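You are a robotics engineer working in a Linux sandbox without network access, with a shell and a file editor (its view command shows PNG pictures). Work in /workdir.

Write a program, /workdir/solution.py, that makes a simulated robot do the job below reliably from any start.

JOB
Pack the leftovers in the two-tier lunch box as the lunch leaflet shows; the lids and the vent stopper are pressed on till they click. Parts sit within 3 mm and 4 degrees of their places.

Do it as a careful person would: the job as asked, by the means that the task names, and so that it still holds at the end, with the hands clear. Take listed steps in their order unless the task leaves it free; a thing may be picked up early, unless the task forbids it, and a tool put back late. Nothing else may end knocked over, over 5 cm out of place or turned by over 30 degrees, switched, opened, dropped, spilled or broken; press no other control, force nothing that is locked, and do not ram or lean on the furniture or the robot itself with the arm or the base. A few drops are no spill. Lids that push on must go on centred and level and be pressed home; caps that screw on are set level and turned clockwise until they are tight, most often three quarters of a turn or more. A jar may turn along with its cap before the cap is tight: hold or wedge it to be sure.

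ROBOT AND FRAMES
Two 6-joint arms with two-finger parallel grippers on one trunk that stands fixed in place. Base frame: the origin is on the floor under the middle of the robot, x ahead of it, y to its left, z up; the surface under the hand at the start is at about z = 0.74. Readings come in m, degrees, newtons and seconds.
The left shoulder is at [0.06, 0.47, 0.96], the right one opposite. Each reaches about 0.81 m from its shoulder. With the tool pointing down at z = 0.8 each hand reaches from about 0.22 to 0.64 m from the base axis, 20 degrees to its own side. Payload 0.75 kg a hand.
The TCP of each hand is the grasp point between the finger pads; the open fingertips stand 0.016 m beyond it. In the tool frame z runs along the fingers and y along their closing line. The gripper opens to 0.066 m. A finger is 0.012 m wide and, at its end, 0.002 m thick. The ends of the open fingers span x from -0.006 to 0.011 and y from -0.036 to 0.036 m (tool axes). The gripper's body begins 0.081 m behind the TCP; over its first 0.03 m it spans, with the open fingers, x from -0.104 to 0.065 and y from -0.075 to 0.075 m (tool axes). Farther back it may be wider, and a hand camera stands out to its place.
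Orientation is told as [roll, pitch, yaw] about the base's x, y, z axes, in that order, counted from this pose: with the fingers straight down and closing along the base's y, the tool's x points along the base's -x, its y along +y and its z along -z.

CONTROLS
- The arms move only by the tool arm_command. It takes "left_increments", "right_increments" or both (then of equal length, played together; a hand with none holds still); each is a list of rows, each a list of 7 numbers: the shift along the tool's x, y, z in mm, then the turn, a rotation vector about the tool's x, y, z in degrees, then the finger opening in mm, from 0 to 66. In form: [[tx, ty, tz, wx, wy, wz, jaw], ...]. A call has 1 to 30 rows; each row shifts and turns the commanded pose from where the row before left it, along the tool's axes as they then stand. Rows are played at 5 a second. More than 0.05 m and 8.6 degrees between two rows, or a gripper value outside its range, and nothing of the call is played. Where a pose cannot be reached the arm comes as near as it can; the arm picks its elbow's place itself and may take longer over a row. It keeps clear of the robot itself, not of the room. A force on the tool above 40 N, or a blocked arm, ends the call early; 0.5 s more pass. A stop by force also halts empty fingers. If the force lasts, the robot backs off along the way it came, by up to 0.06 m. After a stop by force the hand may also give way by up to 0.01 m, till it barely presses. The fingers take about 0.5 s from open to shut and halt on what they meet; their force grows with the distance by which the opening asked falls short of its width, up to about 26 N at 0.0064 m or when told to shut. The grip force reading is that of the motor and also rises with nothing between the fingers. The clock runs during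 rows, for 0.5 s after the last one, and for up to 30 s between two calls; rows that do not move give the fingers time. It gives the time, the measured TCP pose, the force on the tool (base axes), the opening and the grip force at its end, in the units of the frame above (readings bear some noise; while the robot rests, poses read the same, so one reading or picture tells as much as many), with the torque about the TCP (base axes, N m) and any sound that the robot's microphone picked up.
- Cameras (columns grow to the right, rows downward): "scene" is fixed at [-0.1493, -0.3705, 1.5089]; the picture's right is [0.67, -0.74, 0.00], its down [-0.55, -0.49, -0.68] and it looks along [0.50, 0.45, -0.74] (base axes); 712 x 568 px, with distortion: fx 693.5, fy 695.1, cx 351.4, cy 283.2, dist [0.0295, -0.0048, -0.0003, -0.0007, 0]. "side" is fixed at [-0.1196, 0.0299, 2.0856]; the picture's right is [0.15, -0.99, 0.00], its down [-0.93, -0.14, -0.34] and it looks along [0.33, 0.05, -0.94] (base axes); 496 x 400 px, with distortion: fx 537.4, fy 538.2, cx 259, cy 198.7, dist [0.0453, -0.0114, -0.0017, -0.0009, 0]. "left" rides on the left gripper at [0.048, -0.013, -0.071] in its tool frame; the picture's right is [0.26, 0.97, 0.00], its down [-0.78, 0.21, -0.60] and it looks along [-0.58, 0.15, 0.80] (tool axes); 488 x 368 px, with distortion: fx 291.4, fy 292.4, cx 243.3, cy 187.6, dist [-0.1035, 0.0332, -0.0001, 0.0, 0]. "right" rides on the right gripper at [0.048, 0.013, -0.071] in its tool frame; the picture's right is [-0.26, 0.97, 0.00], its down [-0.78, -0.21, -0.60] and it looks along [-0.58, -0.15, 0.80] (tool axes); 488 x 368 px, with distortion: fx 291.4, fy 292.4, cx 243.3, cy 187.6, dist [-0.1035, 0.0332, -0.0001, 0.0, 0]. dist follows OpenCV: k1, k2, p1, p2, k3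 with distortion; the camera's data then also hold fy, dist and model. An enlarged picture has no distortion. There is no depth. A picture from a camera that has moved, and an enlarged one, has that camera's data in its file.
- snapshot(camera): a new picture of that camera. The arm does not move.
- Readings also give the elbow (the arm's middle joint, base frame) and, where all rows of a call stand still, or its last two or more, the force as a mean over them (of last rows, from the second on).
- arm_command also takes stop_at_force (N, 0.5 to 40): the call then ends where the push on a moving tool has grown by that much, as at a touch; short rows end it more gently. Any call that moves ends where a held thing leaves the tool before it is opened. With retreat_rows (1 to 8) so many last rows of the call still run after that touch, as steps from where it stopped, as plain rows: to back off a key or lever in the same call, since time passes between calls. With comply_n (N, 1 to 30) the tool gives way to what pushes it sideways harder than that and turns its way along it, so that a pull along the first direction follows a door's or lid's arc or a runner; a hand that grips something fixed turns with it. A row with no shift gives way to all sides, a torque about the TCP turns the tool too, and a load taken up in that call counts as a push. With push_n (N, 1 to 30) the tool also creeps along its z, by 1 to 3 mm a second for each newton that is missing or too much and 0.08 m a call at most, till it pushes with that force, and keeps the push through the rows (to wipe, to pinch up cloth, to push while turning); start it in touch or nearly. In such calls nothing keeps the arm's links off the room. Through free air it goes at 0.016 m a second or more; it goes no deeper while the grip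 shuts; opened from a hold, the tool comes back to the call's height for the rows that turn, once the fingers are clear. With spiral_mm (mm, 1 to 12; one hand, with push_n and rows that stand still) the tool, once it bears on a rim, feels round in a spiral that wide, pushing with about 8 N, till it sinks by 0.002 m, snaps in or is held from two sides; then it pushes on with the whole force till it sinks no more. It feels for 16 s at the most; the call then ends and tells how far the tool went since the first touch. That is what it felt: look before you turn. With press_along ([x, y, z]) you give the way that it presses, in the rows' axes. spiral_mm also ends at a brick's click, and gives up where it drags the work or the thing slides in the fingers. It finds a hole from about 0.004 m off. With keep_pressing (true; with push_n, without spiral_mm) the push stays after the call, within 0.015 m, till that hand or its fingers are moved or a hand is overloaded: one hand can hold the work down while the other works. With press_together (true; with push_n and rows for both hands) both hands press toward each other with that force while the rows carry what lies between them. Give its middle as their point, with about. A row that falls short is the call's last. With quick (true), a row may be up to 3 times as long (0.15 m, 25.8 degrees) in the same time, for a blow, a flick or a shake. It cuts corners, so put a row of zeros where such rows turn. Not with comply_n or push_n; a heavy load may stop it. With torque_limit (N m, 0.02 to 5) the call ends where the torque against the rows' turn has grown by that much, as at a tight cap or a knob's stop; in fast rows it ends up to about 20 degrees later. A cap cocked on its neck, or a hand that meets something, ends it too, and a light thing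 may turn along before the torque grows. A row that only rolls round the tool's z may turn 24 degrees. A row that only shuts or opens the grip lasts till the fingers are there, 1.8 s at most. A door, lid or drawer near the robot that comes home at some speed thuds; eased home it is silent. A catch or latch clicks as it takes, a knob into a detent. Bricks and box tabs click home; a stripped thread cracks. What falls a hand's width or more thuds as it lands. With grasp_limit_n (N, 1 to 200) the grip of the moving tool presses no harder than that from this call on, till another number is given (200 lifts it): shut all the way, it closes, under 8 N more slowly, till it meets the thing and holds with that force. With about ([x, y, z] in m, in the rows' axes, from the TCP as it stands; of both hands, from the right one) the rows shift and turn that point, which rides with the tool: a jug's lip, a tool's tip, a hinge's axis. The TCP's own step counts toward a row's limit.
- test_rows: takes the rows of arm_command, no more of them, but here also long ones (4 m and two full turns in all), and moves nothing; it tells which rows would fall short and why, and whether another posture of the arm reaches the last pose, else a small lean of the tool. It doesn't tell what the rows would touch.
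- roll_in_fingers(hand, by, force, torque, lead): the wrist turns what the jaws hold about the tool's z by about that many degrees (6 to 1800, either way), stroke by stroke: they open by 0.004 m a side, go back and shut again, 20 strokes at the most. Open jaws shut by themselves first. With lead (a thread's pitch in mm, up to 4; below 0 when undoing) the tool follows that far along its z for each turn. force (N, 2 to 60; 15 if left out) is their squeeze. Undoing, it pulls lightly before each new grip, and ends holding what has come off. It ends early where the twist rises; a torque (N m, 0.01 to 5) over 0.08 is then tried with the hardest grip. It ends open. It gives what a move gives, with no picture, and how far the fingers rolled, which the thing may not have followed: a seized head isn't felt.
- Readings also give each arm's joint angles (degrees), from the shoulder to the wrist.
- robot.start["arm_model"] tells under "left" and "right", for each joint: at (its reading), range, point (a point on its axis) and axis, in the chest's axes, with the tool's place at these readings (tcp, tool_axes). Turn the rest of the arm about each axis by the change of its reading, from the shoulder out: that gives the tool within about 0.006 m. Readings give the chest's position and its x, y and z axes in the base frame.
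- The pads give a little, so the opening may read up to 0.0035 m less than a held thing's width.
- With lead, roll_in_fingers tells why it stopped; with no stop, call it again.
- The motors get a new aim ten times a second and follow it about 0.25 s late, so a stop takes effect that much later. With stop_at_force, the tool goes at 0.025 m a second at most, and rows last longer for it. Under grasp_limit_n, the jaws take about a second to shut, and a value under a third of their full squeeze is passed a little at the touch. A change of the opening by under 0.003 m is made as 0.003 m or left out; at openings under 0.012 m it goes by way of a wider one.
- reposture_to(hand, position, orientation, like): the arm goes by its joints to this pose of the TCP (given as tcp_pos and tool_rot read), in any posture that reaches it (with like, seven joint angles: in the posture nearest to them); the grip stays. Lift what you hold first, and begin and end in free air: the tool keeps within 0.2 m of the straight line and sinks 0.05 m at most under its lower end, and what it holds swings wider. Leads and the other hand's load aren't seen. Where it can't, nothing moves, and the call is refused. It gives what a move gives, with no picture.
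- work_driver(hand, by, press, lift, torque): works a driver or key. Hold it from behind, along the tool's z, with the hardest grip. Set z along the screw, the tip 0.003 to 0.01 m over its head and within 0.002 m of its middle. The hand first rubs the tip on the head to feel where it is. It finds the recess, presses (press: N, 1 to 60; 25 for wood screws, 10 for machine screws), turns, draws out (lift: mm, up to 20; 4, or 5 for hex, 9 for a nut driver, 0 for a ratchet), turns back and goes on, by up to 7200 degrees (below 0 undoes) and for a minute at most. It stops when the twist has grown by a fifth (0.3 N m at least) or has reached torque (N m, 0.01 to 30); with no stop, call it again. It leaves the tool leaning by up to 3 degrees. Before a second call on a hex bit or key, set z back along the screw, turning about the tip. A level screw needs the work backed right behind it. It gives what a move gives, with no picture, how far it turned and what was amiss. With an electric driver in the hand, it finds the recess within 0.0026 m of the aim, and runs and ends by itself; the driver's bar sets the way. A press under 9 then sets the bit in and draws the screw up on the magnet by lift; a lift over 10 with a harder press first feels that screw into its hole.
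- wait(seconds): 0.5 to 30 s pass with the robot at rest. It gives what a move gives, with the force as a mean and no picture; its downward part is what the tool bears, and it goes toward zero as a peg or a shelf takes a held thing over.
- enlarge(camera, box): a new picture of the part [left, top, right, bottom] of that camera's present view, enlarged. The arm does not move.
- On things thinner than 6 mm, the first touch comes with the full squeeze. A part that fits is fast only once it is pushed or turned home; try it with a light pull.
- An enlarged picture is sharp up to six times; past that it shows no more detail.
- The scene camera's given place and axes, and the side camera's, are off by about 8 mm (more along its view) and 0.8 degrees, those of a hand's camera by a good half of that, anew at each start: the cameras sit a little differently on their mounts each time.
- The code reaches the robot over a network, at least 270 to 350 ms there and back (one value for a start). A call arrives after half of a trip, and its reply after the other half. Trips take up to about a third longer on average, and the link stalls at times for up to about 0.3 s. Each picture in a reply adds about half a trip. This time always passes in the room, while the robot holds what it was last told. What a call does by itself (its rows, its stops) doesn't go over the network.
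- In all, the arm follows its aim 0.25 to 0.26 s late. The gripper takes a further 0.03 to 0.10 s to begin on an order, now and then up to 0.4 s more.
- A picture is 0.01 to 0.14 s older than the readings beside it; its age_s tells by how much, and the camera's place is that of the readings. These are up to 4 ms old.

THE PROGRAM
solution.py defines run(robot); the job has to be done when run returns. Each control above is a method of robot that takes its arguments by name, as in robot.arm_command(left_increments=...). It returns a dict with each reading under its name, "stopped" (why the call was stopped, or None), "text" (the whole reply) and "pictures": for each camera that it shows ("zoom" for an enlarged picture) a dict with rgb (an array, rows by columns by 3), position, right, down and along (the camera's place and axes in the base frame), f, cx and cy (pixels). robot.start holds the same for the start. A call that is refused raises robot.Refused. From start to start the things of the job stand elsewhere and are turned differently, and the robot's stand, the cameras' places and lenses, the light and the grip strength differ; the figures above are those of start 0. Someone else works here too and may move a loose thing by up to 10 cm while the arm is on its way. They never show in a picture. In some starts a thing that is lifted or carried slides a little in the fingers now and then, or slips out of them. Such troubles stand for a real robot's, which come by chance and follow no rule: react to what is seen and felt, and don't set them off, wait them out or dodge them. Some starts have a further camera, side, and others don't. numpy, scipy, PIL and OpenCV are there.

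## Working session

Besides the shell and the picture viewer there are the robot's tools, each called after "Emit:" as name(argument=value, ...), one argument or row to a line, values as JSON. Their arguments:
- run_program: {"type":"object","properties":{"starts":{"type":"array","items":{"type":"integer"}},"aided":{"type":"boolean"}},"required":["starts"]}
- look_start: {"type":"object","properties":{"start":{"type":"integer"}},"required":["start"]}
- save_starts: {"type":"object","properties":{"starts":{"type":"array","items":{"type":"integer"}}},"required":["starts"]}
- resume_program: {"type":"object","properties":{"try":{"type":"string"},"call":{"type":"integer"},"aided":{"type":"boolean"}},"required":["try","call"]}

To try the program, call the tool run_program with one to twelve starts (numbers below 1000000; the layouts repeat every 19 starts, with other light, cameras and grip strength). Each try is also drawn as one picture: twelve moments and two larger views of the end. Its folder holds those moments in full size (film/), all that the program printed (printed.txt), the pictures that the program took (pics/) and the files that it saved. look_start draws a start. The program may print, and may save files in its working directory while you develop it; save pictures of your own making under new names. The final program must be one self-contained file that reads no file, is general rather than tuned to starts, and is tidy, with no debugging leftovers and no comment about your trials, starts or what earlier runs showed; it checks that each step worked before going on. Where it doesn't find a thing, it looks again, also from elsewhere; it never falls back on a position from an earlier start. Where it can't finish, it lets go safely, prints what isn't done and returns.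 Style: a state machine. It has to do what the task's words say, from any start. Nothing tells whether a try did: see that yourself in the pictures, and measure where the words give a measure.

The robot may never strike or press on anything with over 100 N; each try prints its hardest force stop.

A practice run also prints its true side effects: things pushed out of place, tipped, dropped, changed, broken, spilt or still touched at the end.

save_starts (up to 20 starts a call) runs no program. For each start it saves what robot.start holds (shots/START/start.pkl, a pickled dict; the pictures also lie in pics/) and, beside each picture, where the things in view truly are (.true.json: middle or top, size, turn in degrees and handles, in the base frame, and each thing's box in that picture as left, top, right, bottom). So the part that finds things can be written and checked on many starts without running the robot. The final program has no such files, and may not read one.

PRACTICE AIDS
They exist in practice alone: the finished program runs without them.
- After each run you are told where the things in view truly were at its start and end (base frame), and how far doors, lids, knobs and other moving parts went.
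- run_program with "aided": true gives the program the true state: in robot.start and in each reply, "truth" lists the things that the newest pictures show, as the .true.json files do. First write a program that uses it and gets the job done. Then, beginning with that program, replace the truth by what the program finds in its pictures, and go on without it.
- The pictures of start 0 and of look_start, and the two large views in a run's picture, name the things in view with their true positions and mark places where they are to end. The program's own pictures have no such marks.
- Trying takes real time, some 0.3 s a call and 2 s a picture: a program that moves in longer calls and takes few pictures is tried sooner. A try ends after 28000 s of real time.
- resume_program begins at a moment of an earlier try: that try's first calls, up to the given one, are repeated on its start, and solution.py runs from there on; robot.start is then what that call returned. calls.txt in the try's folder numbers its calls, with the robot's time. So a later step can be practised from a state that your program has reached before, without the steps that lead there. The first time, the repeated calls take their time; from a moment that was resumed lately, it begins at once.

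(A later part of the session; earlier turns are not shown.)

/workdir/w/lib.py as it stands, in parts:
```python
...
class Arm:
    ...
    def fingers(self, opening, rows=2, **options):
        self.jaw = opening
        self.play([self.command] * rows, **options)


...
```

Emit:
run_program(
  starts=[0,2,3,4,7,9,11,12,13,16],
  aided=true,
)

```text
start 0: the program ran to its end; ended at 2358 s after 1182 calls; force stops 0; side effects: none; picture: runs/021_start0/film.png
truly, at the start (base frame, m): lower lunch box tier middle [0.365, 0.129, 0.767], turned -92.0 degrees; upper lunch box tier middle [0.426, 0.37, 0.771], turned -90.0 degrees; divider middle [0.27, 0.513, 0.762], turned -90.0 degrees; leftover chicken piece middle [0.233, -0.055, 0.755], turned -95.0 degrees; leftover spinach clump middle [0.306, -0.038, 0.752], turned -90.0 degrees; rice ball middle [0.306, -0.172, 0.76], turned -90.0 degrees; sauce pot middle [0.384, -0.038, 0.757], turned -90.0 degrees; fluted cup middle [0.463, -0.04, 0.755], turned -90.0 degrees; small plum middle [0.446, -0.179, 0.759], turned 1.0 degrees; divider middle [0.426, 0.513, 0.762], turned -90.0 degrees; leftover chicken piece middle [0.233, -0.16, 0.755], turned -85.0 degrees; leftover spinach clump middle [0.306, -0.106, 0.752], turned -10.0 degrees; rice ball middle [0.294, -0.26, 0.76], turned 44.0 degrees; sauce pot middle [0.384, -0.106, 0.757], turned -90.0 degrees; fluted cup middle [0.565, -0.13, 0.751], turned -6.0 degrees; small plum middle [0.463, -0.246, 0.759], turned -90.0 degrees
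truly, at the end (base frame, m): lower lunch box tier middle [0.367, 0.129, 0.767], turned -92.0 degrees; upper lunch box tier middle [0.367, 0.129, 0.815], turned -92.0 degrees; divider middle [0.367, 0.129, 0.816], turned -92.0 degrees; leftover chicken piece middle [0.4, 0.178, 0.755], turned -92.0 degrees; leftover spinach clump middle [0.4, 0.178, 0.774], turned -78.0 degrees; rice ball middle [0.396, 0.077, 0.76], turned -33.0 degrees; sauce pot middle [0.4, 0.178, 0.811], turned 49.0 degrees; fluted cup middle [0.313, 0.428, 0.774], turned 37.0 degrees; small plum middle [0.307, 0.427, 0.769], turned -84.0 degrees; divider middle [0.367, 0.129, 0.762], turned -92.0 degrees; leftover chicken piece middle [0.339, 0.182, 0.755], turned -90.0 degrees; leftover spinach clump middle [0.339, 0.18, 0.774], turned -59.0 degrees; rice ball middle [0.333, 0.079, 0.76], turned 145.0 degrees; sauce pot middle [0.337, 0.181, 0.811], turned -12.0 degrees; fluted cup middle [0.333, 0.079, 0.809], turned 115.0 degrees; small plum middle [0.463, -0.246, 0.759], turned -90.0 degrees
Not done: plum, plum, lid, vent stopper

start 2: the program ran to its end; ended at 2249 s after 1086 calls; force stops 0; side effects: none; picture: runs/021_start2/film.png
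truly, at the start (base frame, m): lower lunch box tier middle [0.365, 0.08, 0.767], turned -83.0 degrees; upper lunch box tier middle [0.426, 0.32, 0.771], turned -90.0 degrees; divider middle [0.27, 0.463, 0.762], turned -90.0 degrees; leftover chicken piece middle [0.233, -0.105, 0.755], turned -95.0 degrees; leftover spinach clump middle [0.306, -0.088, 0.752], turned -90.0 degrees; rice ball middle [0.306, -0.222, 0.76], turned -90.0 degrees; sauce pot middle [0.384, -0.088, 0.757], turned -90.0 degrees; fluted cup middle [0.463, -0.09, 0.755], turned -90.0 degrees; small plum middle [0.463, -0.234, 0.759], turned -90.0 degrees; divider middle [0.537, 0.509, 0.75], turned -169.0 degrees; leftover chicken piece middle [0.233, -0.21, 0.755], turned -85.0 degrees; leftover spinach clump middle [0.306, -0.156, 0.752], turned -10.0 degrees; rice ball middle [0.306, -0.292, 0.76], turned -10.0 degrees; sauce pot middle [0.384, -0.156, 0.757], turned -90.0 degrees; fluted cup middle [0.555, -0.253, 0.751], turned 74.0 degrees; small plum middle [0.463, -0.296, 0.759], turned -90.0 degrees
truly, at the end (base frame, m): lower lunch box tier middle [0.367, 0.081, 0.767], turned -84.0 degrees; upper lunch box tier middle [0.368, 0.082, 0.815], turned -84.0 degrees; divider middle [0.367, 0.081, 0.762], turned -84.0 degrees; leftover chicken piece middle [0.392, 0.135, 0.755], turned -82.0 degrees; leftover spinach clump middle [0.393, 0.136, 0.774], turned -43.0 degrees; rice ball middle [0.404, 0.034, 0.76], turned -98.0 degrees; sauce pot middle [0.393, 0.137, 0.811], turned -53.0 degrees; fluted cup middle [0.381, -0.092, 0.755], turned 178.0 degrees; small plum middle [0.402, 0.04, 0.813], turned -42.0 degrees; divider middle [0.368, 0.082, 0.816], turned 96.0 degrees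; leftover chicken piece middle [0.331, 0.128, 0.755], turned -85.0 degrees; leftover spinach clump middle [0.333, 0.127, 0.774], turned -9.0 degrees; rice ball middle [0.342, 0.028, 0.76], turned -58.0 degrees; sauce pot middle [0.331, 0.13, 0.811], turned -39.0 degrees; fluted cup middle [0.343, 0.027, 0.809], turned 49.0 degrees; small plum middle [0.463, -0.296, 0.759], turned -90.0 degrees
Not done: plum, plum, lid, vent stopper

start 3: the program ran to its end; ended at 2424 s after 1157 calls; force stops 0; side effects: lb cup0 is still touched; picture: runs/021_start3/film.png
truly, at the start (base frame, m): lower lunch box tier middle [0.403, 0.14, 0.767], turned -91.0 degrees; upper lunch box tier middle [0.476, 0.37, 0.771], turned -90.0 degrees; divider middle [0.32, 0.513, 0.762], turned -90.0 degrees; leftover chicken piece middle [0.283, -0.055, 0.755], turned -95.0 degrees; leftover spinach clump middle [0.356, -0.038, 0.752], turned -90.0 degrees; rice ball middle [0.356, -0.172, 0.76], turned -90.0 degrees; sauce pot middle [0.425, -0.022, 0.757], turned 29.0 degrees; fluted cup middle [0.6, -0.112, 0.751], turned 106.0 degrees; small plum middle [0.513, -0.184, 0.759], turned -90.0 degrees; divider middle [0.462, 0.529, 0.762], turned -100.0 degrees; leftover chicken piece middle [0.283, -0.16, 0.755], turned -85.0 degrees; leftover spinach clump middle [0.376, -0.089, 0.752], turned -164.0 degrees; rice ball middle [0.356, -0.242, 0.76], turned -10.0 degrees; sauce pot middle [0.434, -0.106, 0.757], turned -90.0 degrees; fluted cup middle [0.689, -0.168, 0.751], turned 35.0 degrees; small plum middle [0.522, -0.268, 0.759], turned 86.0 degrees
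truly, at the end (base frame, m): lower lunch box tier middle [0.403, 0.143, 0.767], turned -90.0 degrees; upper lunch box tier middle [0.402, 0.143, 0.815], turned -90.0 degrees; divider middle [0.403, 0.143, 0.762], turned -90.0 degrees; leftover chicken piece middle [0.435, 0.195, 0.755], turned -89.0 degrees; leftover spinach clump middle [0.435, 0.194, 0.774], turned -41.0 degrees; rice ball middle [0.433, 0.091, 0.76], turned 25.0 degrees; sauce pot middle [0.434, 0.195, 0.811], turned 162.0 degrees; fluted cup middle [0.294, 0.42, 0.974], turned -69.0 degrees; small plum middle [0.297, 0.422, 0.982], turned -70.0 degrees; divider middle [0.402, 0.143, 0.816], turned -90.0 degrees; leftover chicken piece middle [0.373, 0.195, 0.755], turned -89.0 degrees; leftover spinach clump middle [0.374, 0.194, 0.774], turned 133.0 degrees; rice ball middle [0.371, 0.093, 0.76], turned 125.0 degrees; sauce pot middle [0.372, 0.194, 0.811], turned -3.0 degrees; fluted cup middle [0.37, 0.092, 0.809], turned -111.0 degrees; small plum middle [0.522, -0.268, 0.759], turned 86.0 degrees
Not done: plum, plum, lid, vent stopper

start 4: the program ran to its end; ended at 3104 s after 1536 calls; force stops 0; side effects: none; picture: runs/021_start4/film.png
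truly, at the start (base frame, m): lower lunch box tier middle [0.329, 0.091, 0.767], turned -90.0 degrees; upper lunch box tier middle [0.426, 0.32, 0.771], turned -90.0 degrees; divider middle [0.27, 0.463, 0.762], turned -90.0 degrees; leftover chicken piece middle [0.233, -0.105, 0.755], turned -95.0 degrees; leftover spinach clump middle [0.306, -0.088, 0.752], turned -90.0 degrees; rice ball middle [0.306, -0.222, 0.76], turned -90.0 degrees; sauce pot middle [0.44, -0.075, 0.757], turned 167.0 degrees; fluted cup middle [0.545, -0.19, 0.751], turned -80.0 degrees; small plum middle [0.444, -0.24, 0.759], turned 9.0 degrees; divider middle [0.426, 0.463, 0.762], turned -90.0 degrees; leftover chicken piece middle [0.233, -0.21, 0.755], turned -85.0 degrees; leftover spinach clump middle [0.29, -0.151, 0.752], turned -163.0 degrees; rice ball middle [0.306, -0.292, 0.76], turned -10.0 degrees; sauce pot middle [0.4, -0.16, 0.757], turned 37.0 degrees; fluted cup middle [0.646, -0.241, 0.751], turned -9.0 degrees; small plum middle [0.463, -0.296, 0.759], turned -90.0 degrees
truly, at the end (base frame, m): lower lunch box tier middle [0.329, 0.092, 0.767], turned -90.0 degrees; upper lunch box tier middle [0.328, 0.092, 0.815], turned -90.0 degrees; divider middle [0.329, 0.093, 0.762], turned -90.0 degrees; leftover chicken piece middle [0.359, 0.143, 0.755], turned -90.0 degrees; leftover spinach clump middle [0.36, 0.144, 0.774], turned -46.0 degrees; rice ball middle [0.36, 0.041, 0.76], turned -104.0 degrees; sauce pot middle [0.36, 0.143, 0.811], turned 15.0 degrees; fluted cup middle [0.43, -0.071, 0.764], turned -124.0 degrees; small plum middle [0.358, 0.043, 0.812], turned -124.0 degrees; divider middle [0.329, 0.092, 0.816], turned -90.0 degrees; leftover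 chicken piece middle [0.298, 0.143, 0.755], turned -91.0 degrees; leftover spinach clump middle [0.297, 0.143, 0.774], turned 173.0 degrees; rice ball middle [0.3, 0.041, 0.76], turned -49.0 degrees; sauce pot middle [0.297, 0.143, 0.811], turned 72.0 degrees; fluted cup middle [0.389, -0.431, 0.76], turned -55.0 degrees; small plum middle [0.3, 0.04, 0.813], turned -107.0 degrees
The lunch box is packed.

start 7: the program did not end by itself; ended at 1790 s after 904 calls; force stops 0; side effects: none; picture: runs/021_start7/film.png
truly, at the start (base frame, m): lower lunch box tier middle [0.43, 0.223, 0.767], turned -94.0 degrees; upper lunch box tier middle [0.476, 0.47, 0.771], turned -90.0 degrees; divider middle [0.32, 0.613, 0.762], turned -90.0 degrees; leftover chicken piece middle [0.283, 0.045, 0.755], turned -95.0 degrees; leftover spinach clump middle [0.356, 0.062, 0.752], turned -90.0 degrees; rice ball middle [0.356, -0.072, 0.76], turned -90.0 degrees; sauce pot middle [0.434, 0.062, 0.757], turned -90.0 degrees; fluted cup middle [0.513, 0.06, 0.755], turned -90.0 degrees; small plum middle [0.513, -0.084, 0.759], turned -90.0 degrees; divider middle [0.466, 0.624, 0.762], turned -106.0 degrees; leftover chicken piece middle [0.283, -0.06, 0.755], turned -85.0 degrees; leftover spinach clump middle [0.384, 0.015, 0.752], turned -8.0 degrees; rice ball middle [0.334, -0.146, 0.76], turned -157.0 degrees; sauce pot middle [0.434, -0.006, 0.757], turned -90.0 degrees; fluted cup middle [0.513, -0.014, 0.755], turned -90.0 degrees; small plum middle [0.513, -0.146, 0.759], turned -90.0 degrees
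truly, at the end (base frame, m): lower lunch box tier middle [0.429, 0.223, 0.767], turned -94.0 degrees; upper lunch box tier middle [0.428, 0.223, 0.815], turned 86.0 degrees; divider middle [0.428, 0.224, 0.816], turned -94.0 degrees; leftover chicken piece middle [0.462, 0.272, 0.755], turned -92.0 degrees; leftover spinach clump middle [0.462, 0.27, 0.774], turned 169.0 degrees; rice ball middle [0.456, 0.17, 0.76], turned -92.0 degrees; sauce pot middle [0.463, 0.272, 0.811], turned -10.0 degrees; fluted cup middle [0.283, 0.428, 0.775], turned -72.0 degrees; small plum middle [0.271, 0.478, 0.77], turned -152.0 degrees; divider middle [0.429, 0.223, 0.762], turned -94.0 degrees; leftover chicken piece middle [0.4, 0.277, 0.755], turned -93.0 degrees; leftover spinach clump middle [0.401, 0.275, 0.774], turned -86.0 degrees; rice ball middle [0.395, 0.175, 0.76], turned -79.0 degrees; sauce pot middle [0.4, 0.276, 0.811], turned -51.0 degrees; fluted cup middle [0.393, 0.174, 0.809], turned 151.0 degrees; small plum middle [0.513, -0.146, 0.759], turned -90.0 degrees

start 9: the program ran to its end; ended at 2218 s after 1167 calls; force stops 0; side effects: lb cup0 is still touched; lb plum0 is still touched; picture: runs/021_start9/film.png
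truly, at the start (base frame, m): lower lunch box tier middle [0.385, 0.106, 0.767], turned -178.0 degrees; upper lunch box tier middle [0.426, 0.32, 0.771], turned -90.0 degrees; divider middle [0.27, 0.463, 0.762], turned -90.0 degrees; leftover chicken piece middle [0.227, -0.098, 0.755], turned -99.0 degrees; leftover spinach clump middle [0.301, -0.086, 0.752], turned -94.0 degrees; rice ball middle [0.291, -0.22, 0.76], turned -94.0 degrees; sauce pot middle [0.372, -0.073, 0.757], turned 157.0 degrees; fluted cup middle [0.451, -0.186, 0.755], turned -112.0 degrees; small plum middle [0.446, -0.244, 0.759], turned -94.0 degrees; divider middle [0.426, 0.463, 0.762], turned -90.0 degrees; leftover chicken piece middle [0.219, -0.202, 0.755], turned -89.0 degrees; leftover spinach clump middle [0.319, -0.149, 0.752], turned -162.0 degrees; rice ball middle [0.285, -0.29, 0.76], turned -14.0 degrees; sauce pot middle [0.373, -0.16, 0.757], turned -94.0 degrees; fluted cup middle [0.562, -0.223, 0.751], turned 48.0 degrees; small plum middle [0.441, -0.306, 0.759], turned -94.0 degrees
truly, at the end (base frame, m): lower lunch box tier middle [0.385, 0.107, 0.767], turned -178.0 degrees; upper lunch box tier middle [0.384, 0.108, 0.815], turned 2.0 degrees; divider middle [0.384, 0.109, 0.816], turned -178.0 degrees; leftover chicken piece middle [0.334, 0.076, 0.755], turned 3.0 degrees; leftover spinach clump middle [0.335, 0.075, 0.774], turned -31.0 degrees; rice ball middle [0.437, 0.078, 0.76], turned -63.0 degrees; sauce pot middle [0.334, 0.075, 0.811], turned -162.0 degrees; fluted cup middle [0.299, 0.424, 0.98], turned -71.0 degrees; small plum middle [0.302, 0.423, 0.989], turned -6.0 degrees; divider middle [0.384, 0.108, 0.762], turned -178.0 degrees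; leftover chicken piece middle [0.332, 0.136, 0.755], turned 2.0 degrees; leftover spinach clump middle [0.333, 0.135, 0.774], turned -43.0 degrees; rice ball middle [0.434, 0.14, 0.76], turned 23.0 degrees; sauce pot middle [0.332, 0.137, 0.811], turned 168.0 degrees; fluted cup middle [0.435, 0.14, 0.809], turned -7.0 degrees; small plum middle [0.442, -0.306, 0.759], turned -94.0 degrees
Not done: plum, plum, lid, vent stopper

start 11: the program ran to its end; ended at 2713 s after 1265 calls; force stops 0; side effects: none; picture: runs/021_start11/film.png
truly, at the start (base frame, m): lower lunch box tier middle [0.473, 0.085, 0.767], turned -96.0 degrees; upper lunch box tier middle [0.526, 0.32, 0.771], turned -90.0 degrees; divider middle [0.37, 0.463, 0.762], turned -90.0 degrees; leftover chicken piece middle [0.333, -0.105, 0.755], turned -95.0 degrees; leftover spinach clump middle [0.406, -0.088, 0.752], turned -90.0 degrees; rice ball middle [0.406, -0.222, 0.76], turned -90.0 degrees; sauce pot middle [0.462, -0.081, 0.757], turned -33.0 degrees; fluted cup middle [0.637, -0.203, 0.751], turned 77.0 degrees; small plum middle [0.563, -0.234, 0.759], turned -90.0 degrees; divider middle [0.526, 0.463, 0.762], turned -90.0 degrees; leftover chicken piece middle [0.333, -0.21, 0.755], turned -85.0 degrees; leftover spinach clump middle [0.406, -0.156, 0.752], turned -10.0 degrees; rice ball middle [0.406, -0.292, 0.76], turned -10.0 degrees; sauce pot middle [0.484, -0.156, 0.757], turned -90.0 degrees; fluted cup middle [0.563, -0.164, 0.755], turned -90.0 degrees; small plum middle [0.569, -0.318, 0.759], turned -134.0 degrees
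truly, at the end (base frame, m): lower lunch box tier middle [0.543, 0.06, 0.767], turned -95.0 degrees; upper lunch box tier middle [0.543, 0.06, 0.815], turned -95.0 degrees; divider middle [0.542, 0.059, 0.816], turned -95.0 degrees; leftover chicken piece middle [0.577, 0.109, 0.755], turned -94.0 degrees; leftover spinach clump middle [0.579, 0.107, 0.774], turned -66.0 degrees; rice ball middle [0.569, 0.007, 0.76], turned -48.0 degrees; sauce pot middle [0.582, 0.112, 0.811], turned -21.0 degrees; fluted cup middle [0.507, 0.012, 0.809], turned -152.0 degrees; small plum middle [0.525, 0.078, 0.813], turned -102.0 degrees; divider middle [0.543, 0.06, 0.762], turned -95.0 degrees; leftover chicken piece middle [0.516, 0.115, 0.755], turned -94.0 degrees; leftover spinach clump middle [0.517, 0.113, 0.774], turned 72.0 degrees; rice ball middle [0.508, 0.012, 0.76], turned 69.0 degrees; sauce pot middle [0.515, 0.121, 0.811], turned -11.0 degrees; fluted cup middle [0.552, 0.086, 0.818], turned -67.0 degrees; small plum middle [0.569, -0.318, 0.759], turned -134.0 degrees
Not done: plum, plum, lid, vent stopper

start 12: the program ran to its end; ended at 2273 s after 1004 calls; force stops 0; side effects: none; picture: runs/021_start12/film.png
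truly, at the start (base frame, m): lower lunch box tier middle [0.387, 0.004, 0.767], turned 174.0 degrees; upper lunch box tier middle [0.426, 0.27, 0.771], turned -90.0 degrees; divider middle [0.27, 0.413, 0.762], turned -90.0 degrees; leftover chicken piece middle [0.233, -0.155, 0.755], turned -95.0 degrees; leftover spinach clump middle [0.306, -0.138, 0.752], turned -90.0 degrees; rice ball middle [0.306, -0.272, 0.76], turned -90.0 degrees; sauce pot middle [0.384, -0.138, 0.757], turned -90.0 degrees; fluted cup middle [0.561, -0.263, 0.751], turned -179.0 degrees; small plum middle [0.463, -0.284, 0.759], turned -90.0 degrees; divider middle [0.426, 0.413, 0.762], turned -90.0 degrees; leftover chicken piece middle [0.233, -0.26, 0.755], turned -85.0 degrees; leftover spinach clump middle [0.306, -0.206, 0.752], turned -10.0 degrees; rice ball middle [0.306, -0.342, 0.76], turned -10.0 degrees; sauce pot middle [0.384, -0.206, 0.757], turned -90.0 degrees; fluted cup middle [0.463, -0.214, 0.755], turned -90.0 degrees; small plum middle [0.463, -0.346, 0.759], turned -90.0 degrees
truly, at the end (base frame, m): lower lunch box tier middle [0.389, 0.007, 0.767], turned 175.0 degrees; upper lunch box tier middle [0.39, 0.007, 0.815], turned -5.0 degrees; divider middle [0.39, 0.008, 0.816], turned 175.0 degrees; leftover chicken piece middle [0.335, -0.018, 0.755], turned -6.0 degrees; leftover spinach clump middle [0.336, -0.018, 0.774], turned -136.0 degrees; rice ball middle [0.437, -0.029, 0.76], turned -34.0 degrees; sauce pot middle [0.336, -0.019, 0.811], turned -86.0 degrees; fluted cup middle [0.445, 0.034, 0.809], turned -151.0 degrees; small plum middle [0.179, -0.624, 0.724], turned -149.0 degrees; divider middle [0.389, 0.007, 0.762], turned 175.0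 degrees; leftover chicken piece middle [0.342, 0.042, 0.755], turned -6.0 degrees; leftover spinach clump middle [0.343, 0.041, 0.774], turned -52.0 degrees; rice ball middle [0.443, 0.036, 0.76], turned -17.0 degrees; sauce pot middle [0.342, 0.043, 0.811], turned -80.0 degrees; fluted cup middle [0.518, -0.112, 0.759], turned 65.0 degrees; small plum middle [0.463, -0.346, 0.759], turned -90.0 degrees
Not done: plum, plum, lid, vent stopper

start 13: the program ran to its end; ended at 2447 s after 1246 calls; force stops 0; side effects: none; picture: runs/021_start13/film.png
truly, at the start (base frame, m): lower lunch box tier middle [0.362, 0.131, 0.767], turned 89.0 degrees; upper lunch box tier middle [0.426, 0.37, 0.771], turned -90.0 degrees; divider middle [0.27, 0.513, 0.762], turned -90.0 degrees; leftover chicken piece middle [0.233, -0.055, 0.755], turned -95.0 degrees; leftover spinach clump middle [0.306, -0.038, 0.752], turned -90.0 degrees; rice ball middle [0.306, -0.172, 0.76], turned -90.0 degrees; sauce pot middle [0.384, -0.038, 0.757], turned -90.0 degrees; fluted cup middle [0.463, -0.04, 0.755], turned -90.0 degrees; small plum middle [0.463, -0.184, 0.759], turned -90.0 degrees; divider middle [0.426, 0.513, 0.762], turned -90.0 degrees; leftover chicken piece middle [0.233, -0.16, 0.755], turned -85.0 degrees; leftover spinach clump middle [0.299, -0.117, 0.752], turned 5.0 degrees; rice ball middle [0.306, -0.242, 0.76], turned -10.0 degrees; sauce pot middle [0.384, -0.106, 0.757], turned -90.0 degrees; fluted cup middle [0.571, -0.104, 0.751], turned 145.0 degrees; small plum middle [0.463, -0.246, 0.759], turned -90.0 degrees
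truly, at the end (base frame, m): lower lunch box tier middle [0.36, 0.132, 0.767], turned 90.0 degrees; upper lunch box tier middle [0.359, 0.132, 0.815], turned -90.0 degrees; divider middle [0.36, 0.132, 0.816], turned -90.0 degrees; leftover chicken piece middle [0.391, 0.182, 0.755], turned -90.0 degrees; leftover spinach clump middle [0.391, 0.181, 0.774], turned -67.0 degrees; rice ball middle [0.39, 0.08, 0.76], turned 20.0 degrees; sauce pot middle [0.389, 0.182, 0.811], turned -140.0 degrees; fluted cup middle [0.397, 0.094, 0.809], turned -2.0 degrees; small plum middle [0.4, 0.098, 0.819], turned 20.0 degrees; divider middle [0.36, 0.131, 0.762], turned -90.0 degrees; leftover chicken piece middle [0.329, 0.184, 0.755], turned -89.0 degrees; leftover spinach clump middle [0.329, 0.184, 0.774], turned 26.0 degrees; rice ball middle [0.328, 0.08, 0.76], turned 116.0 degrees; sauce pot middle [0.328, 0.182, 0.811], turned -104.0 degrees; fluted cup middle [0.328, 0.08, 0.809], turned 135.0 degrees; small plum middle [0.463, -0.246, 0.759], turned -90.0 degrees
Not done: plum, plum, lid, vent stopper

start 16: the program ran to its end; ended at 2264 s after 1090 calls; force stops 0; side effects: none; picture: runs/021_start16/film.png
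truly, at the start (base frame, m): lower lunch box tier middle [0.428, 0.175, 0.767], turned -160.0 degrees; upper lunch box tier middle [0.476, 0.42, 0.771], turned -90.0 degrees; divider middle [0.32, 0.563, 0.762], turned -90.0 degrees; leftover chicken piece middle [0.283, -0.005, 0.755], turned -95.0 degrees; leftover spinach clump middle [0.356, 0.012, 0.752], turned -90.0 degrees; rice ball middle [0.356, -0.122, 0.76], turned -90.0 degrees; sauce pot middle [0.413, 0.011, 0.757], turned 39.0 degrees; fluted cup middle [0.61, -0.102, 0.751], turned 4.0 degrees; small plum middle [0.513, -0.134, 0.759], turned -90.0 degrees; divider middle [0.476, 0.563, 0.762], turned -90.0 degrees; leftover chicken piece middle [0.283, -0.11, 0.755], turned -85.0 degrees; leftover spinach clump middle [0.356, -0.056, 0.752], turned -10.0 degrees; rice ball middle [0.353, -0.208, 0.76], turned -151.0 degrees; sauce pot middle [0.434, -0.056, 0.757], turned -90.0 degrees; fluted cup middle [0.5, -0.05, 0.755], turned -90.0 degrees; small plum middle [0.521, -0.213, 0.759], turned -123.0 degrees
truly, at the end (base frame, m): lower lunch box tier middle [0.427, 0.176, 0.767], turned -160.0 degrees; upper lunch box tier middle [0.428, 0.176, 0.815], turned 20.0 degrees; divider middle [0.428, 0.176, 0.816], turned -159.0 degrees; leftover chicken piece middle [0.388, 0.129, 0.755], turned 20.0 degrees; leftover spinach clump middle [0.39, 0.13, 0.774], turned 37.0 degrees; rice ball middle [0.485, 0.166, 0.76], turned -70.0 degrees; sauce pot middle [0.391, 0.129, 0.811], turned 76.0 degrees; fluted cup middle [0.465, 0.223, 0.809], turned 27.0 degrees; small plum middle [0.507, 0.179, 0.817], turned 0.0 degrees; divider middle [0.427, 0.177, 0.762], turned -160.0 degrees; leftover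 chicken piece middle [0.369, 0.187, 0.755], turned 20.0 degrees; leftover spinach clump middle [0.367, 0.186, 0.774], turned 83.0 degrees; rice ball middle [0.464, 0.221, 0.76], turned -126.0 degrees; sauce pot middle [0.37, 0.189, 0.811], turned -95.0 degrees; fluted cup middle [0.504, 0.177, 0.809], turned -68.0 degrees; small plum middle [0.521, -0.213, 0.759], turned -123.0 degrees
Not done: plum, plum, lid, vent stopper
```

```bash
cd /workdir
for s in 0 2 3 4 7 9 11 12 13 16; do echo "== $s"; grep -E "RESULT" runs/021_start$s/dev.txt | awk '{ $1=""; print }' | sed -E 's/\[ */[/g; s/  */ /g; s/ piece| clump| ball//; s/fluted //; s/tilt 0 //; s/yaw /y/g; s/corr /c/; s/setb /s/; s/TRUE/T/; s/ y0.0 T/ T/; s/ y0 c/ c/; s/ c0 s0//' | tr '\n' ';' | cut -c1-1250; echo; done
```

```text
== 0
 divider [0.4 -0.4 3.9] y-0.1 T [0. -1. 4.]; chicken [-49.6 31.3 4. ] y-0.6 T [-50.1 31.3 4. ]; chicken [-51.5 -29.8 4. ] y2.6 T [-52. -30.8 4. ] y2; spinach [-50.1 30.3 26. ] T [-50.1 30.3 26. ]; spinach [-49.8 -30.7 26. ] T [-50. -30.8 26. ]; rice [50.3 30.6 4. ] T [51. 30.8 4. ]; rice [50.5 -30.5 4. ] T [51.2 -32.2 4. ] c1 s2; upper tier [-1.1 0.5 48. ] y-0.0 T [-1. -0. 48.] c0 s2; divider [-0.5 -0.8 10. ] y0.1 T [0. -1. 10.]; sauce pot [-51. 31.4 10. ] T [-51.1 31.2 10. ]; sauce pot [-50.7 -31.2 10. ] T [-51. -30.8 10. ]; pot lid [-49.9 31.6 26.6] y0.0; closed pot [-50.5 31.3 10. ] T [-51.1 31.2 10. ]; pot lid [-50.9 -33. 26.6] y0.0; closed pot [-51.2 -32.5 9.9] T [-50.9 -31.8 10. ]; cup [50.7 30.5 10. ] T [51. 30.8 9.5]; cup [51. -32. 10.] T [51.2 -32.2 9.5];

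== 2
 divider [0.2 0.6 4. ] T [-1. 0.1 4. ]; chicken [-51.1 29.9 4. ] y1.9 T [-51.7 30.5 4. ] y1; chicken [-50.5 -30.3 4. ] y-0.3 T [-51.2 -31. 4. ] y-2 c1 s0; spinach [-52.1 30.4 26. ] T [-52.5 31.6 26. ]; spinach [-49.5 -30.1 26. ] T [-49.9 -29.1 26. ]; rice [49.8 30.8 4. ] T [50.2 31.1 4. ]; rice [49.2 -31.1 4. ] T [49.6 -31.3 4. ] c1 s0; upper tier [-0.5 0.3 48. ] y-0.0 T [-1. 0.1 48. ]; divider [-0.2 0.6 10.1] y-0.4 T [0. 0. 10.] y0 tilt 180; sauce pot [-51.1 30.5 10. ] T [-51.1 30.5 10. ]; sauce pot [-51.3 -30.3 10. ] T [-51.4 -29.8 10. ]; pot lid [-51.5 30.8 26.6] y0.0; closed pot [-52. 30.5 10. ] T [-52.1 30.6 10. ]; pot lid [-50.5 -30.9 26.6] y0.0; closed pot [-52. -31.7 9.8] T [-51.6 -31.8 10. ]; cup [51.3 30. 10. ] T [52.5 30.7 9.5]; cup [50.8 -30.6 10. ] T [52.1 -30.6 9.5];

== 3
 divider [0.6 0.6 3.9] y0.4 T [-0. 1. 4.]; chicken [-52.1 32. 4. ] y0.6 T [-52.6 32.1 4. ] y1; chicken [-51.4 -29.7 4. ] y2.2 T [-51.5 -29.9 4. ] y2; spinach [-51.1 31.4 26. ] T [-51.6 32.1 26. ]; spinach [-51.3 -28.8 26. ] T [-51.5 -29.9 26. ] c1 s0; rice [51.7 30.8 4. ] T [51.5 30.9 4. ]; rice [49.7 -30.3 4. ] T [49.6 -31.1 4. ]; upper tier [2.2 0.3 48. ] y0.2 T [0. 0. 48.] c1 s0; divider [-0.7 -0. 10.2] y0.2 T [-1. 0. 10.]; sauce pot [-50.7 31.3 10. ] T [-51. 31. 10.]; sauce pot [-52.6 -31.6 10. ] T [-53. -31. 10.] c1 s0; pot lid [-52. 31.6 26.6] y0.0; closed pot [-52.3 30.9 10.1] T [-52. 31. 10.]; pot lid [-52.4 -30.9 26.6] y0.0; closed pot [-50.8 -30.8 10. ] T [-51. -30. 10.] c1 s0; cup [50.4 30.7 10. ] T [51. 31. 9.5]; cup [51.2 -32.1 10. ] T [51. -32. 9.5];

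== 4
 divider [-0.2 -0.1 4. ] T [-1. 1. 4.]; chicken [-50.4 30.2 4. ] y-1.0 T [-51. 31. 4.] c1 s0; chicken [-50.8 -30.6 4. ] y-0.3 T [-51. -31. 4.] y-1 c1 s0; spinach [-51.7 30. 26. ] T [-52. 31. 26.]; spinach [-51. -30.5 26. ] T [-51. -31. 26.]; rice [51.1 30.6 4. ] T [51. 31. 4.]; rice [51.1 -29.4 4. ] T [51. -29. 4.]; upper tier [0.1 0.1 48. ] y0.1 T [0. 0. 48.]; divider [-0.4 1. 10.1] y-0.0 T [0. 0. 10.]; sauce pot [-51.2 30.4 10. ] T [-51.5 30.9 10. ]; sauce pot [-51.3 -30.5 10. ] T [-51.5 -30.1 10. ] c1 s0; pot lid [-52. 30.5 26.6] y0.0; closed pot [-50.9 31.8 10. ] T [-50.5 31.9 10. ] c1 s0; pot lid [-51.3 -31.1 26.6] y0.0; closed pot [-52.1 -31.8 9.9] T [-52.6 -31.1 10. ]; cup [51.5 30.1 10. ] T [51.5 30.1 9.5]; cup [51.7 -29.5 10. ] T [52. -29. 9.5]; plum [49.3 30.1 9.7] T [48. 30. 9.1] y0 tilt 107 c1 s9; plum [51.1 -29.8 11.2] T [51. -29. 10.1] y0 tilt 139 c0 s9; lid [-2.2 0.2 44.8] y-0.1; vent stopper [0.3 0.2 29. ] y0.0 c0 s1;

== 7
 divider [0.2 -0.3 4. ] y0.1 T [0. 0. 4.]; chicken [-50.9 29.7 4. ] y2.3 T [-51.2 29.5 4. ] y2; chicken [-51.5 -32. 4. ] y2.0 T [-51.8 -32.7 4. ] y1; spinach [-49.7 30.3 26. ] T [-49.2 29.6 26. ] c1 s0; spinach [-50.5 -31.5 26. ] T [-49.9 -31.6 26. ]; rice [50.1 30.9 4. ] T [51. 30.6 4. ]; rice [49.8 -29.8 4. ] T [50.3 -30.6 4. ]; upper tier [-0.7 -1.7 48. ] y0.2 T [0.1 -1. 48. ]; divider [-0.4 -0.8 10. ] y-0.1 T [-1. -0.1 10. ]; sauce pot [-51.4 31.7 10. ] T [-51.3 31.5 10. ]; sauce pot [-51.2 -30.7 10. ] T [-51.9 -31.7 10. ]; pot lid [-51.4 31.8 26.6] y0.0; closed pot [-51.6 32.2 10.1] T [-51.3 31.5 10. ]; pot lid [-51.2 -34.1 26.6] y0.0; closed pot [-50.9 -31.5 10. ] T [-50.9 -31.6 10. ] c1 s0; cup [51.6 31.2 10. ] T [51.9 31.7 9.5]; cup [51.3 -31.4 10. ] T [51.3 -31.5 9.5];

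== 9
 divider [-0.2 0.6 3.9] y0.5 T [-1. 1. 4.]; chicken [-51. -29.9 4. ] y0.7 T [-52.1 -29.2 4. ] y1 c0 s1; chicken [-51.3 30.3 4. ] y0.4 T [-52. 30.8 4. ]; spinach [-51.1 -30.1 26. ] T [-51.1 -30.2 26. ] c1 s0; spinach [-50.8 29.5 26. ] T [-51. 29.8 26. ]; rice [50.5 -32.1 4. ] T [51. -30.8 4. ]; rice [50.5 30.1 4. ] T [50.1 31.3 4. ]; upper tier [0. -0.5 47.9] y-0.2 T [-1. 0. 48.]; divider [-0.3 0.7 10. ] y0.2 T [0. 1. 10.]; sauce pot [-51.3 -29.8 10. ] T [-51.1 -29.2 10. ]; sauce pot [-51.3 31.2 10. ] T [-50.9 31.8 10. ]; pot lid [-50.7 -28.9 26.6] y0.0; closed pot [-52.3 -32.8 10. ] T [-51.1 -31.2 10. ] c4 s0; pot lid [-50.5 30.8 26.6] y0.0; closed pot [-52.4 30.7 9.9] T [-51. 30.8 10. ]; cup [51.2 -31.1 10. ] T [51. -30.8 9.5]; cup [51.5 30.1 10. ] T [52.1 30.2 9.5];

== 11
 divider [0.4 -1. 3.9] y0.3 T [0. 0. 4.] y1 c0 s1; chicken [-50.9 29.1 4. ] y1.0 T [-51.3 28.8 4. ] y2 c1 s0; chicken [-51.8 -31.5 4. ] y2.5 T [-52.4 -31.7 4. ] y1; spinach [-50. 30.3 26. ] T [-50. 31.8 26. ]; spinach [-49.9 -30.7 26. ] T [-50.5 -30.5 26. ]; rice [51.2 30.2 4. ] T [51.6 29.6 4. ] c1 s0; rice [51.7 -30.2 4. ] T [52. -31.6 4. ]; upper tier [-0.9 -1.5 48. ] y-0.0 T [-0.9 -1.1 48. ]; divider [0.4 -0. 10. ] T [0.1 -1. 10. ]; sauce pot [-51.1 30.6 10. ] T [-50.8 29.7 10. ] c1 s0; sauce pot [-50.2 -31.5 10. ] T [-50.4 -32.5 10. ]; pot lid [-50.7 31.2 26.6] y0.0; closed pot [-51.5 31. 10. ] T [-51.7 28.6 10. ]; pot lid [-48.5 -31.4 26.6] y0.0; closed pot [-51.9 -32. 10. ] T [-52.3 -33.7 10. ] c1 s0; cup [50.9 29.1 10. ] T [51.6 29.6 9.5] c1 s1; cup [50.4 -31.9 10. ] T [50. -31.8 9.5] c1 s1;

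== 12
 divider [-0. 1. 3.9] y0.2 T [0. 0. 4.]; chicken [-50.6 -29.6 4. ] T [-51.6 -29.6 4. ] c1 s0; chicken [-50.2 30.7 4. ] y-0.3 T [-49.9 30.8 4. ] y-1; spinach [-50.3 -29.4 26. ] T [-50.6 -29.5 26. ]; spinach [-49.7 30.3 26. ] T [-48.8 29.9 26. ] c4 s0; rice [50.9 -31.5 4. ] T [51.9 -30.6 4. ]; rice [50.6 32.4 4. ] T [52.3 33.7 4. ] c1 s0; upper tier [0.1 0.5 48. ] y-0.2 T [-0.1 1. 48. ]; divider [-0. 1. 10.] y0.3 T [-0. -0. 10.]; sauce pot [-51.4 -31.2 10. ] T [-51.5 -30.6 10. ]; sauce pot [-51.2 30.4 10. ] T [-50.9 30.7 10. ]; pot lid [-50.5 -30.3 26.6] y0.0; closed pot [-51.3 -31.7 10. ] T [-51.5 -30.6 10. ] c1 s0; pot lid [-50.3 30.7 26.6] y0.0; closed pot [-51.6 31.6 9.9] T [-52. 32.6 10. ]; cup [51.1 -29.7 10. ] T [50.8 -29.7 9.5] c1 s0; cup [51.7 31.9 10. ] T [52.4 31.7 9.5];

== 13
 divider [0.5 -0. 4. ] y0.2 T [1. 0. 4.] y1; chicken [-50. 30.6 4. ] y-0.5 T [-50.5 30.1 4. ] y1; chicken [-52.3 -30.7 4. ] y1.8 T [-51.5 -31.9 4. ] y2; spinach [-49.5 30.2 26. ] T [-48.5 30.2 26. ]; spinach [-51.3 -30.5 26. ] T [-51.5 -30.9 26. ] c1 s0; rice [51. 30.6 4. ] T [51.5 30.9 4. ]; rice [51.6 -30.1 4. ] T [52.6 -31.1 4. ] c4 s0; upper tier [-0.4 -0.3 48. ] y0.2 T [0. 0. 48.] y1; divider [-0. 0.8 10.1] y0.4 T [0. 0. 10.]; sauce pot [-51.6 30.5 10. ] T [-51. 28. 10.]; sauce pot [-50.1 -30.5 10. ] T [-50. -31. 10.]; pot lid [-50. 28. 26.6] y0.0; closed pot [-49.7 29.6 10. ] T [-50. 29. 10.] c1 s0; pot lid [-48.6 -31.8 26.6] y0.0; closed pot [-49.8 -31.7 9.8] T [-50. -31. 10.]; cup [51.2 30.7 10. ] T [52. 32. 9.5] c1 s0; cup [50.7 -31.2 10. ] T [52. -31. 9.5] c0 s1;

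== 16
 divider [-0.3 0.6 3.9] y0.1 T [-0.9 0.3 4. ]; chicken [-51.7 -30. 4. ] y-0.2 T [-52.7 -30.8 4. ] c1 s0; chicken [-50.7 30.1 4. ] y-0.3 T [-52. 29.6 4. ] y-1 c1 s0; spinach [-51. -30.6 26. ] T [-50.5 -30.6 26. ] c1 s0; spinach [-52.6 29.4 26. ] T [-53. 29.9 26. ] c1 s0; rice [50.3 -30.7 4. ] T [49.8 -29.8 4. ]; rice [49.4 30.5 4. ] T [49.2 30. 4. ]; upper tier [0.7 1.4 48. ] y0.2 T [0.3 0.9 48. ]; divider [0.5 0.2 10. ] y0.1 T [0.9 -0.4 10. ]; sauce pot [-50.8 -30.3 10. ] T [-51. -29.7 10. ] c1 s0; sauce pot [-51.3 31.9 10. ] T [-50.4 33.3 10. ]; pot lid [-51.3 -30.1 26.6] y0.0; closed pot [-52.5 -32.8 10. ] T [-50.8 -31.5 10. ] c4 s0; pot lid [-51.7 32.4 26.6] y0.0; closed pot [-51.3 31.6 10. ] T [-50.1 32.1 10. ] c1 s0; cup [49.9 -32.2 10. ] T [50.4 -31.1 9.5]; cup [50.7 31.1 10. ] T [50.8 31.5 9.5] c1 s0;
```

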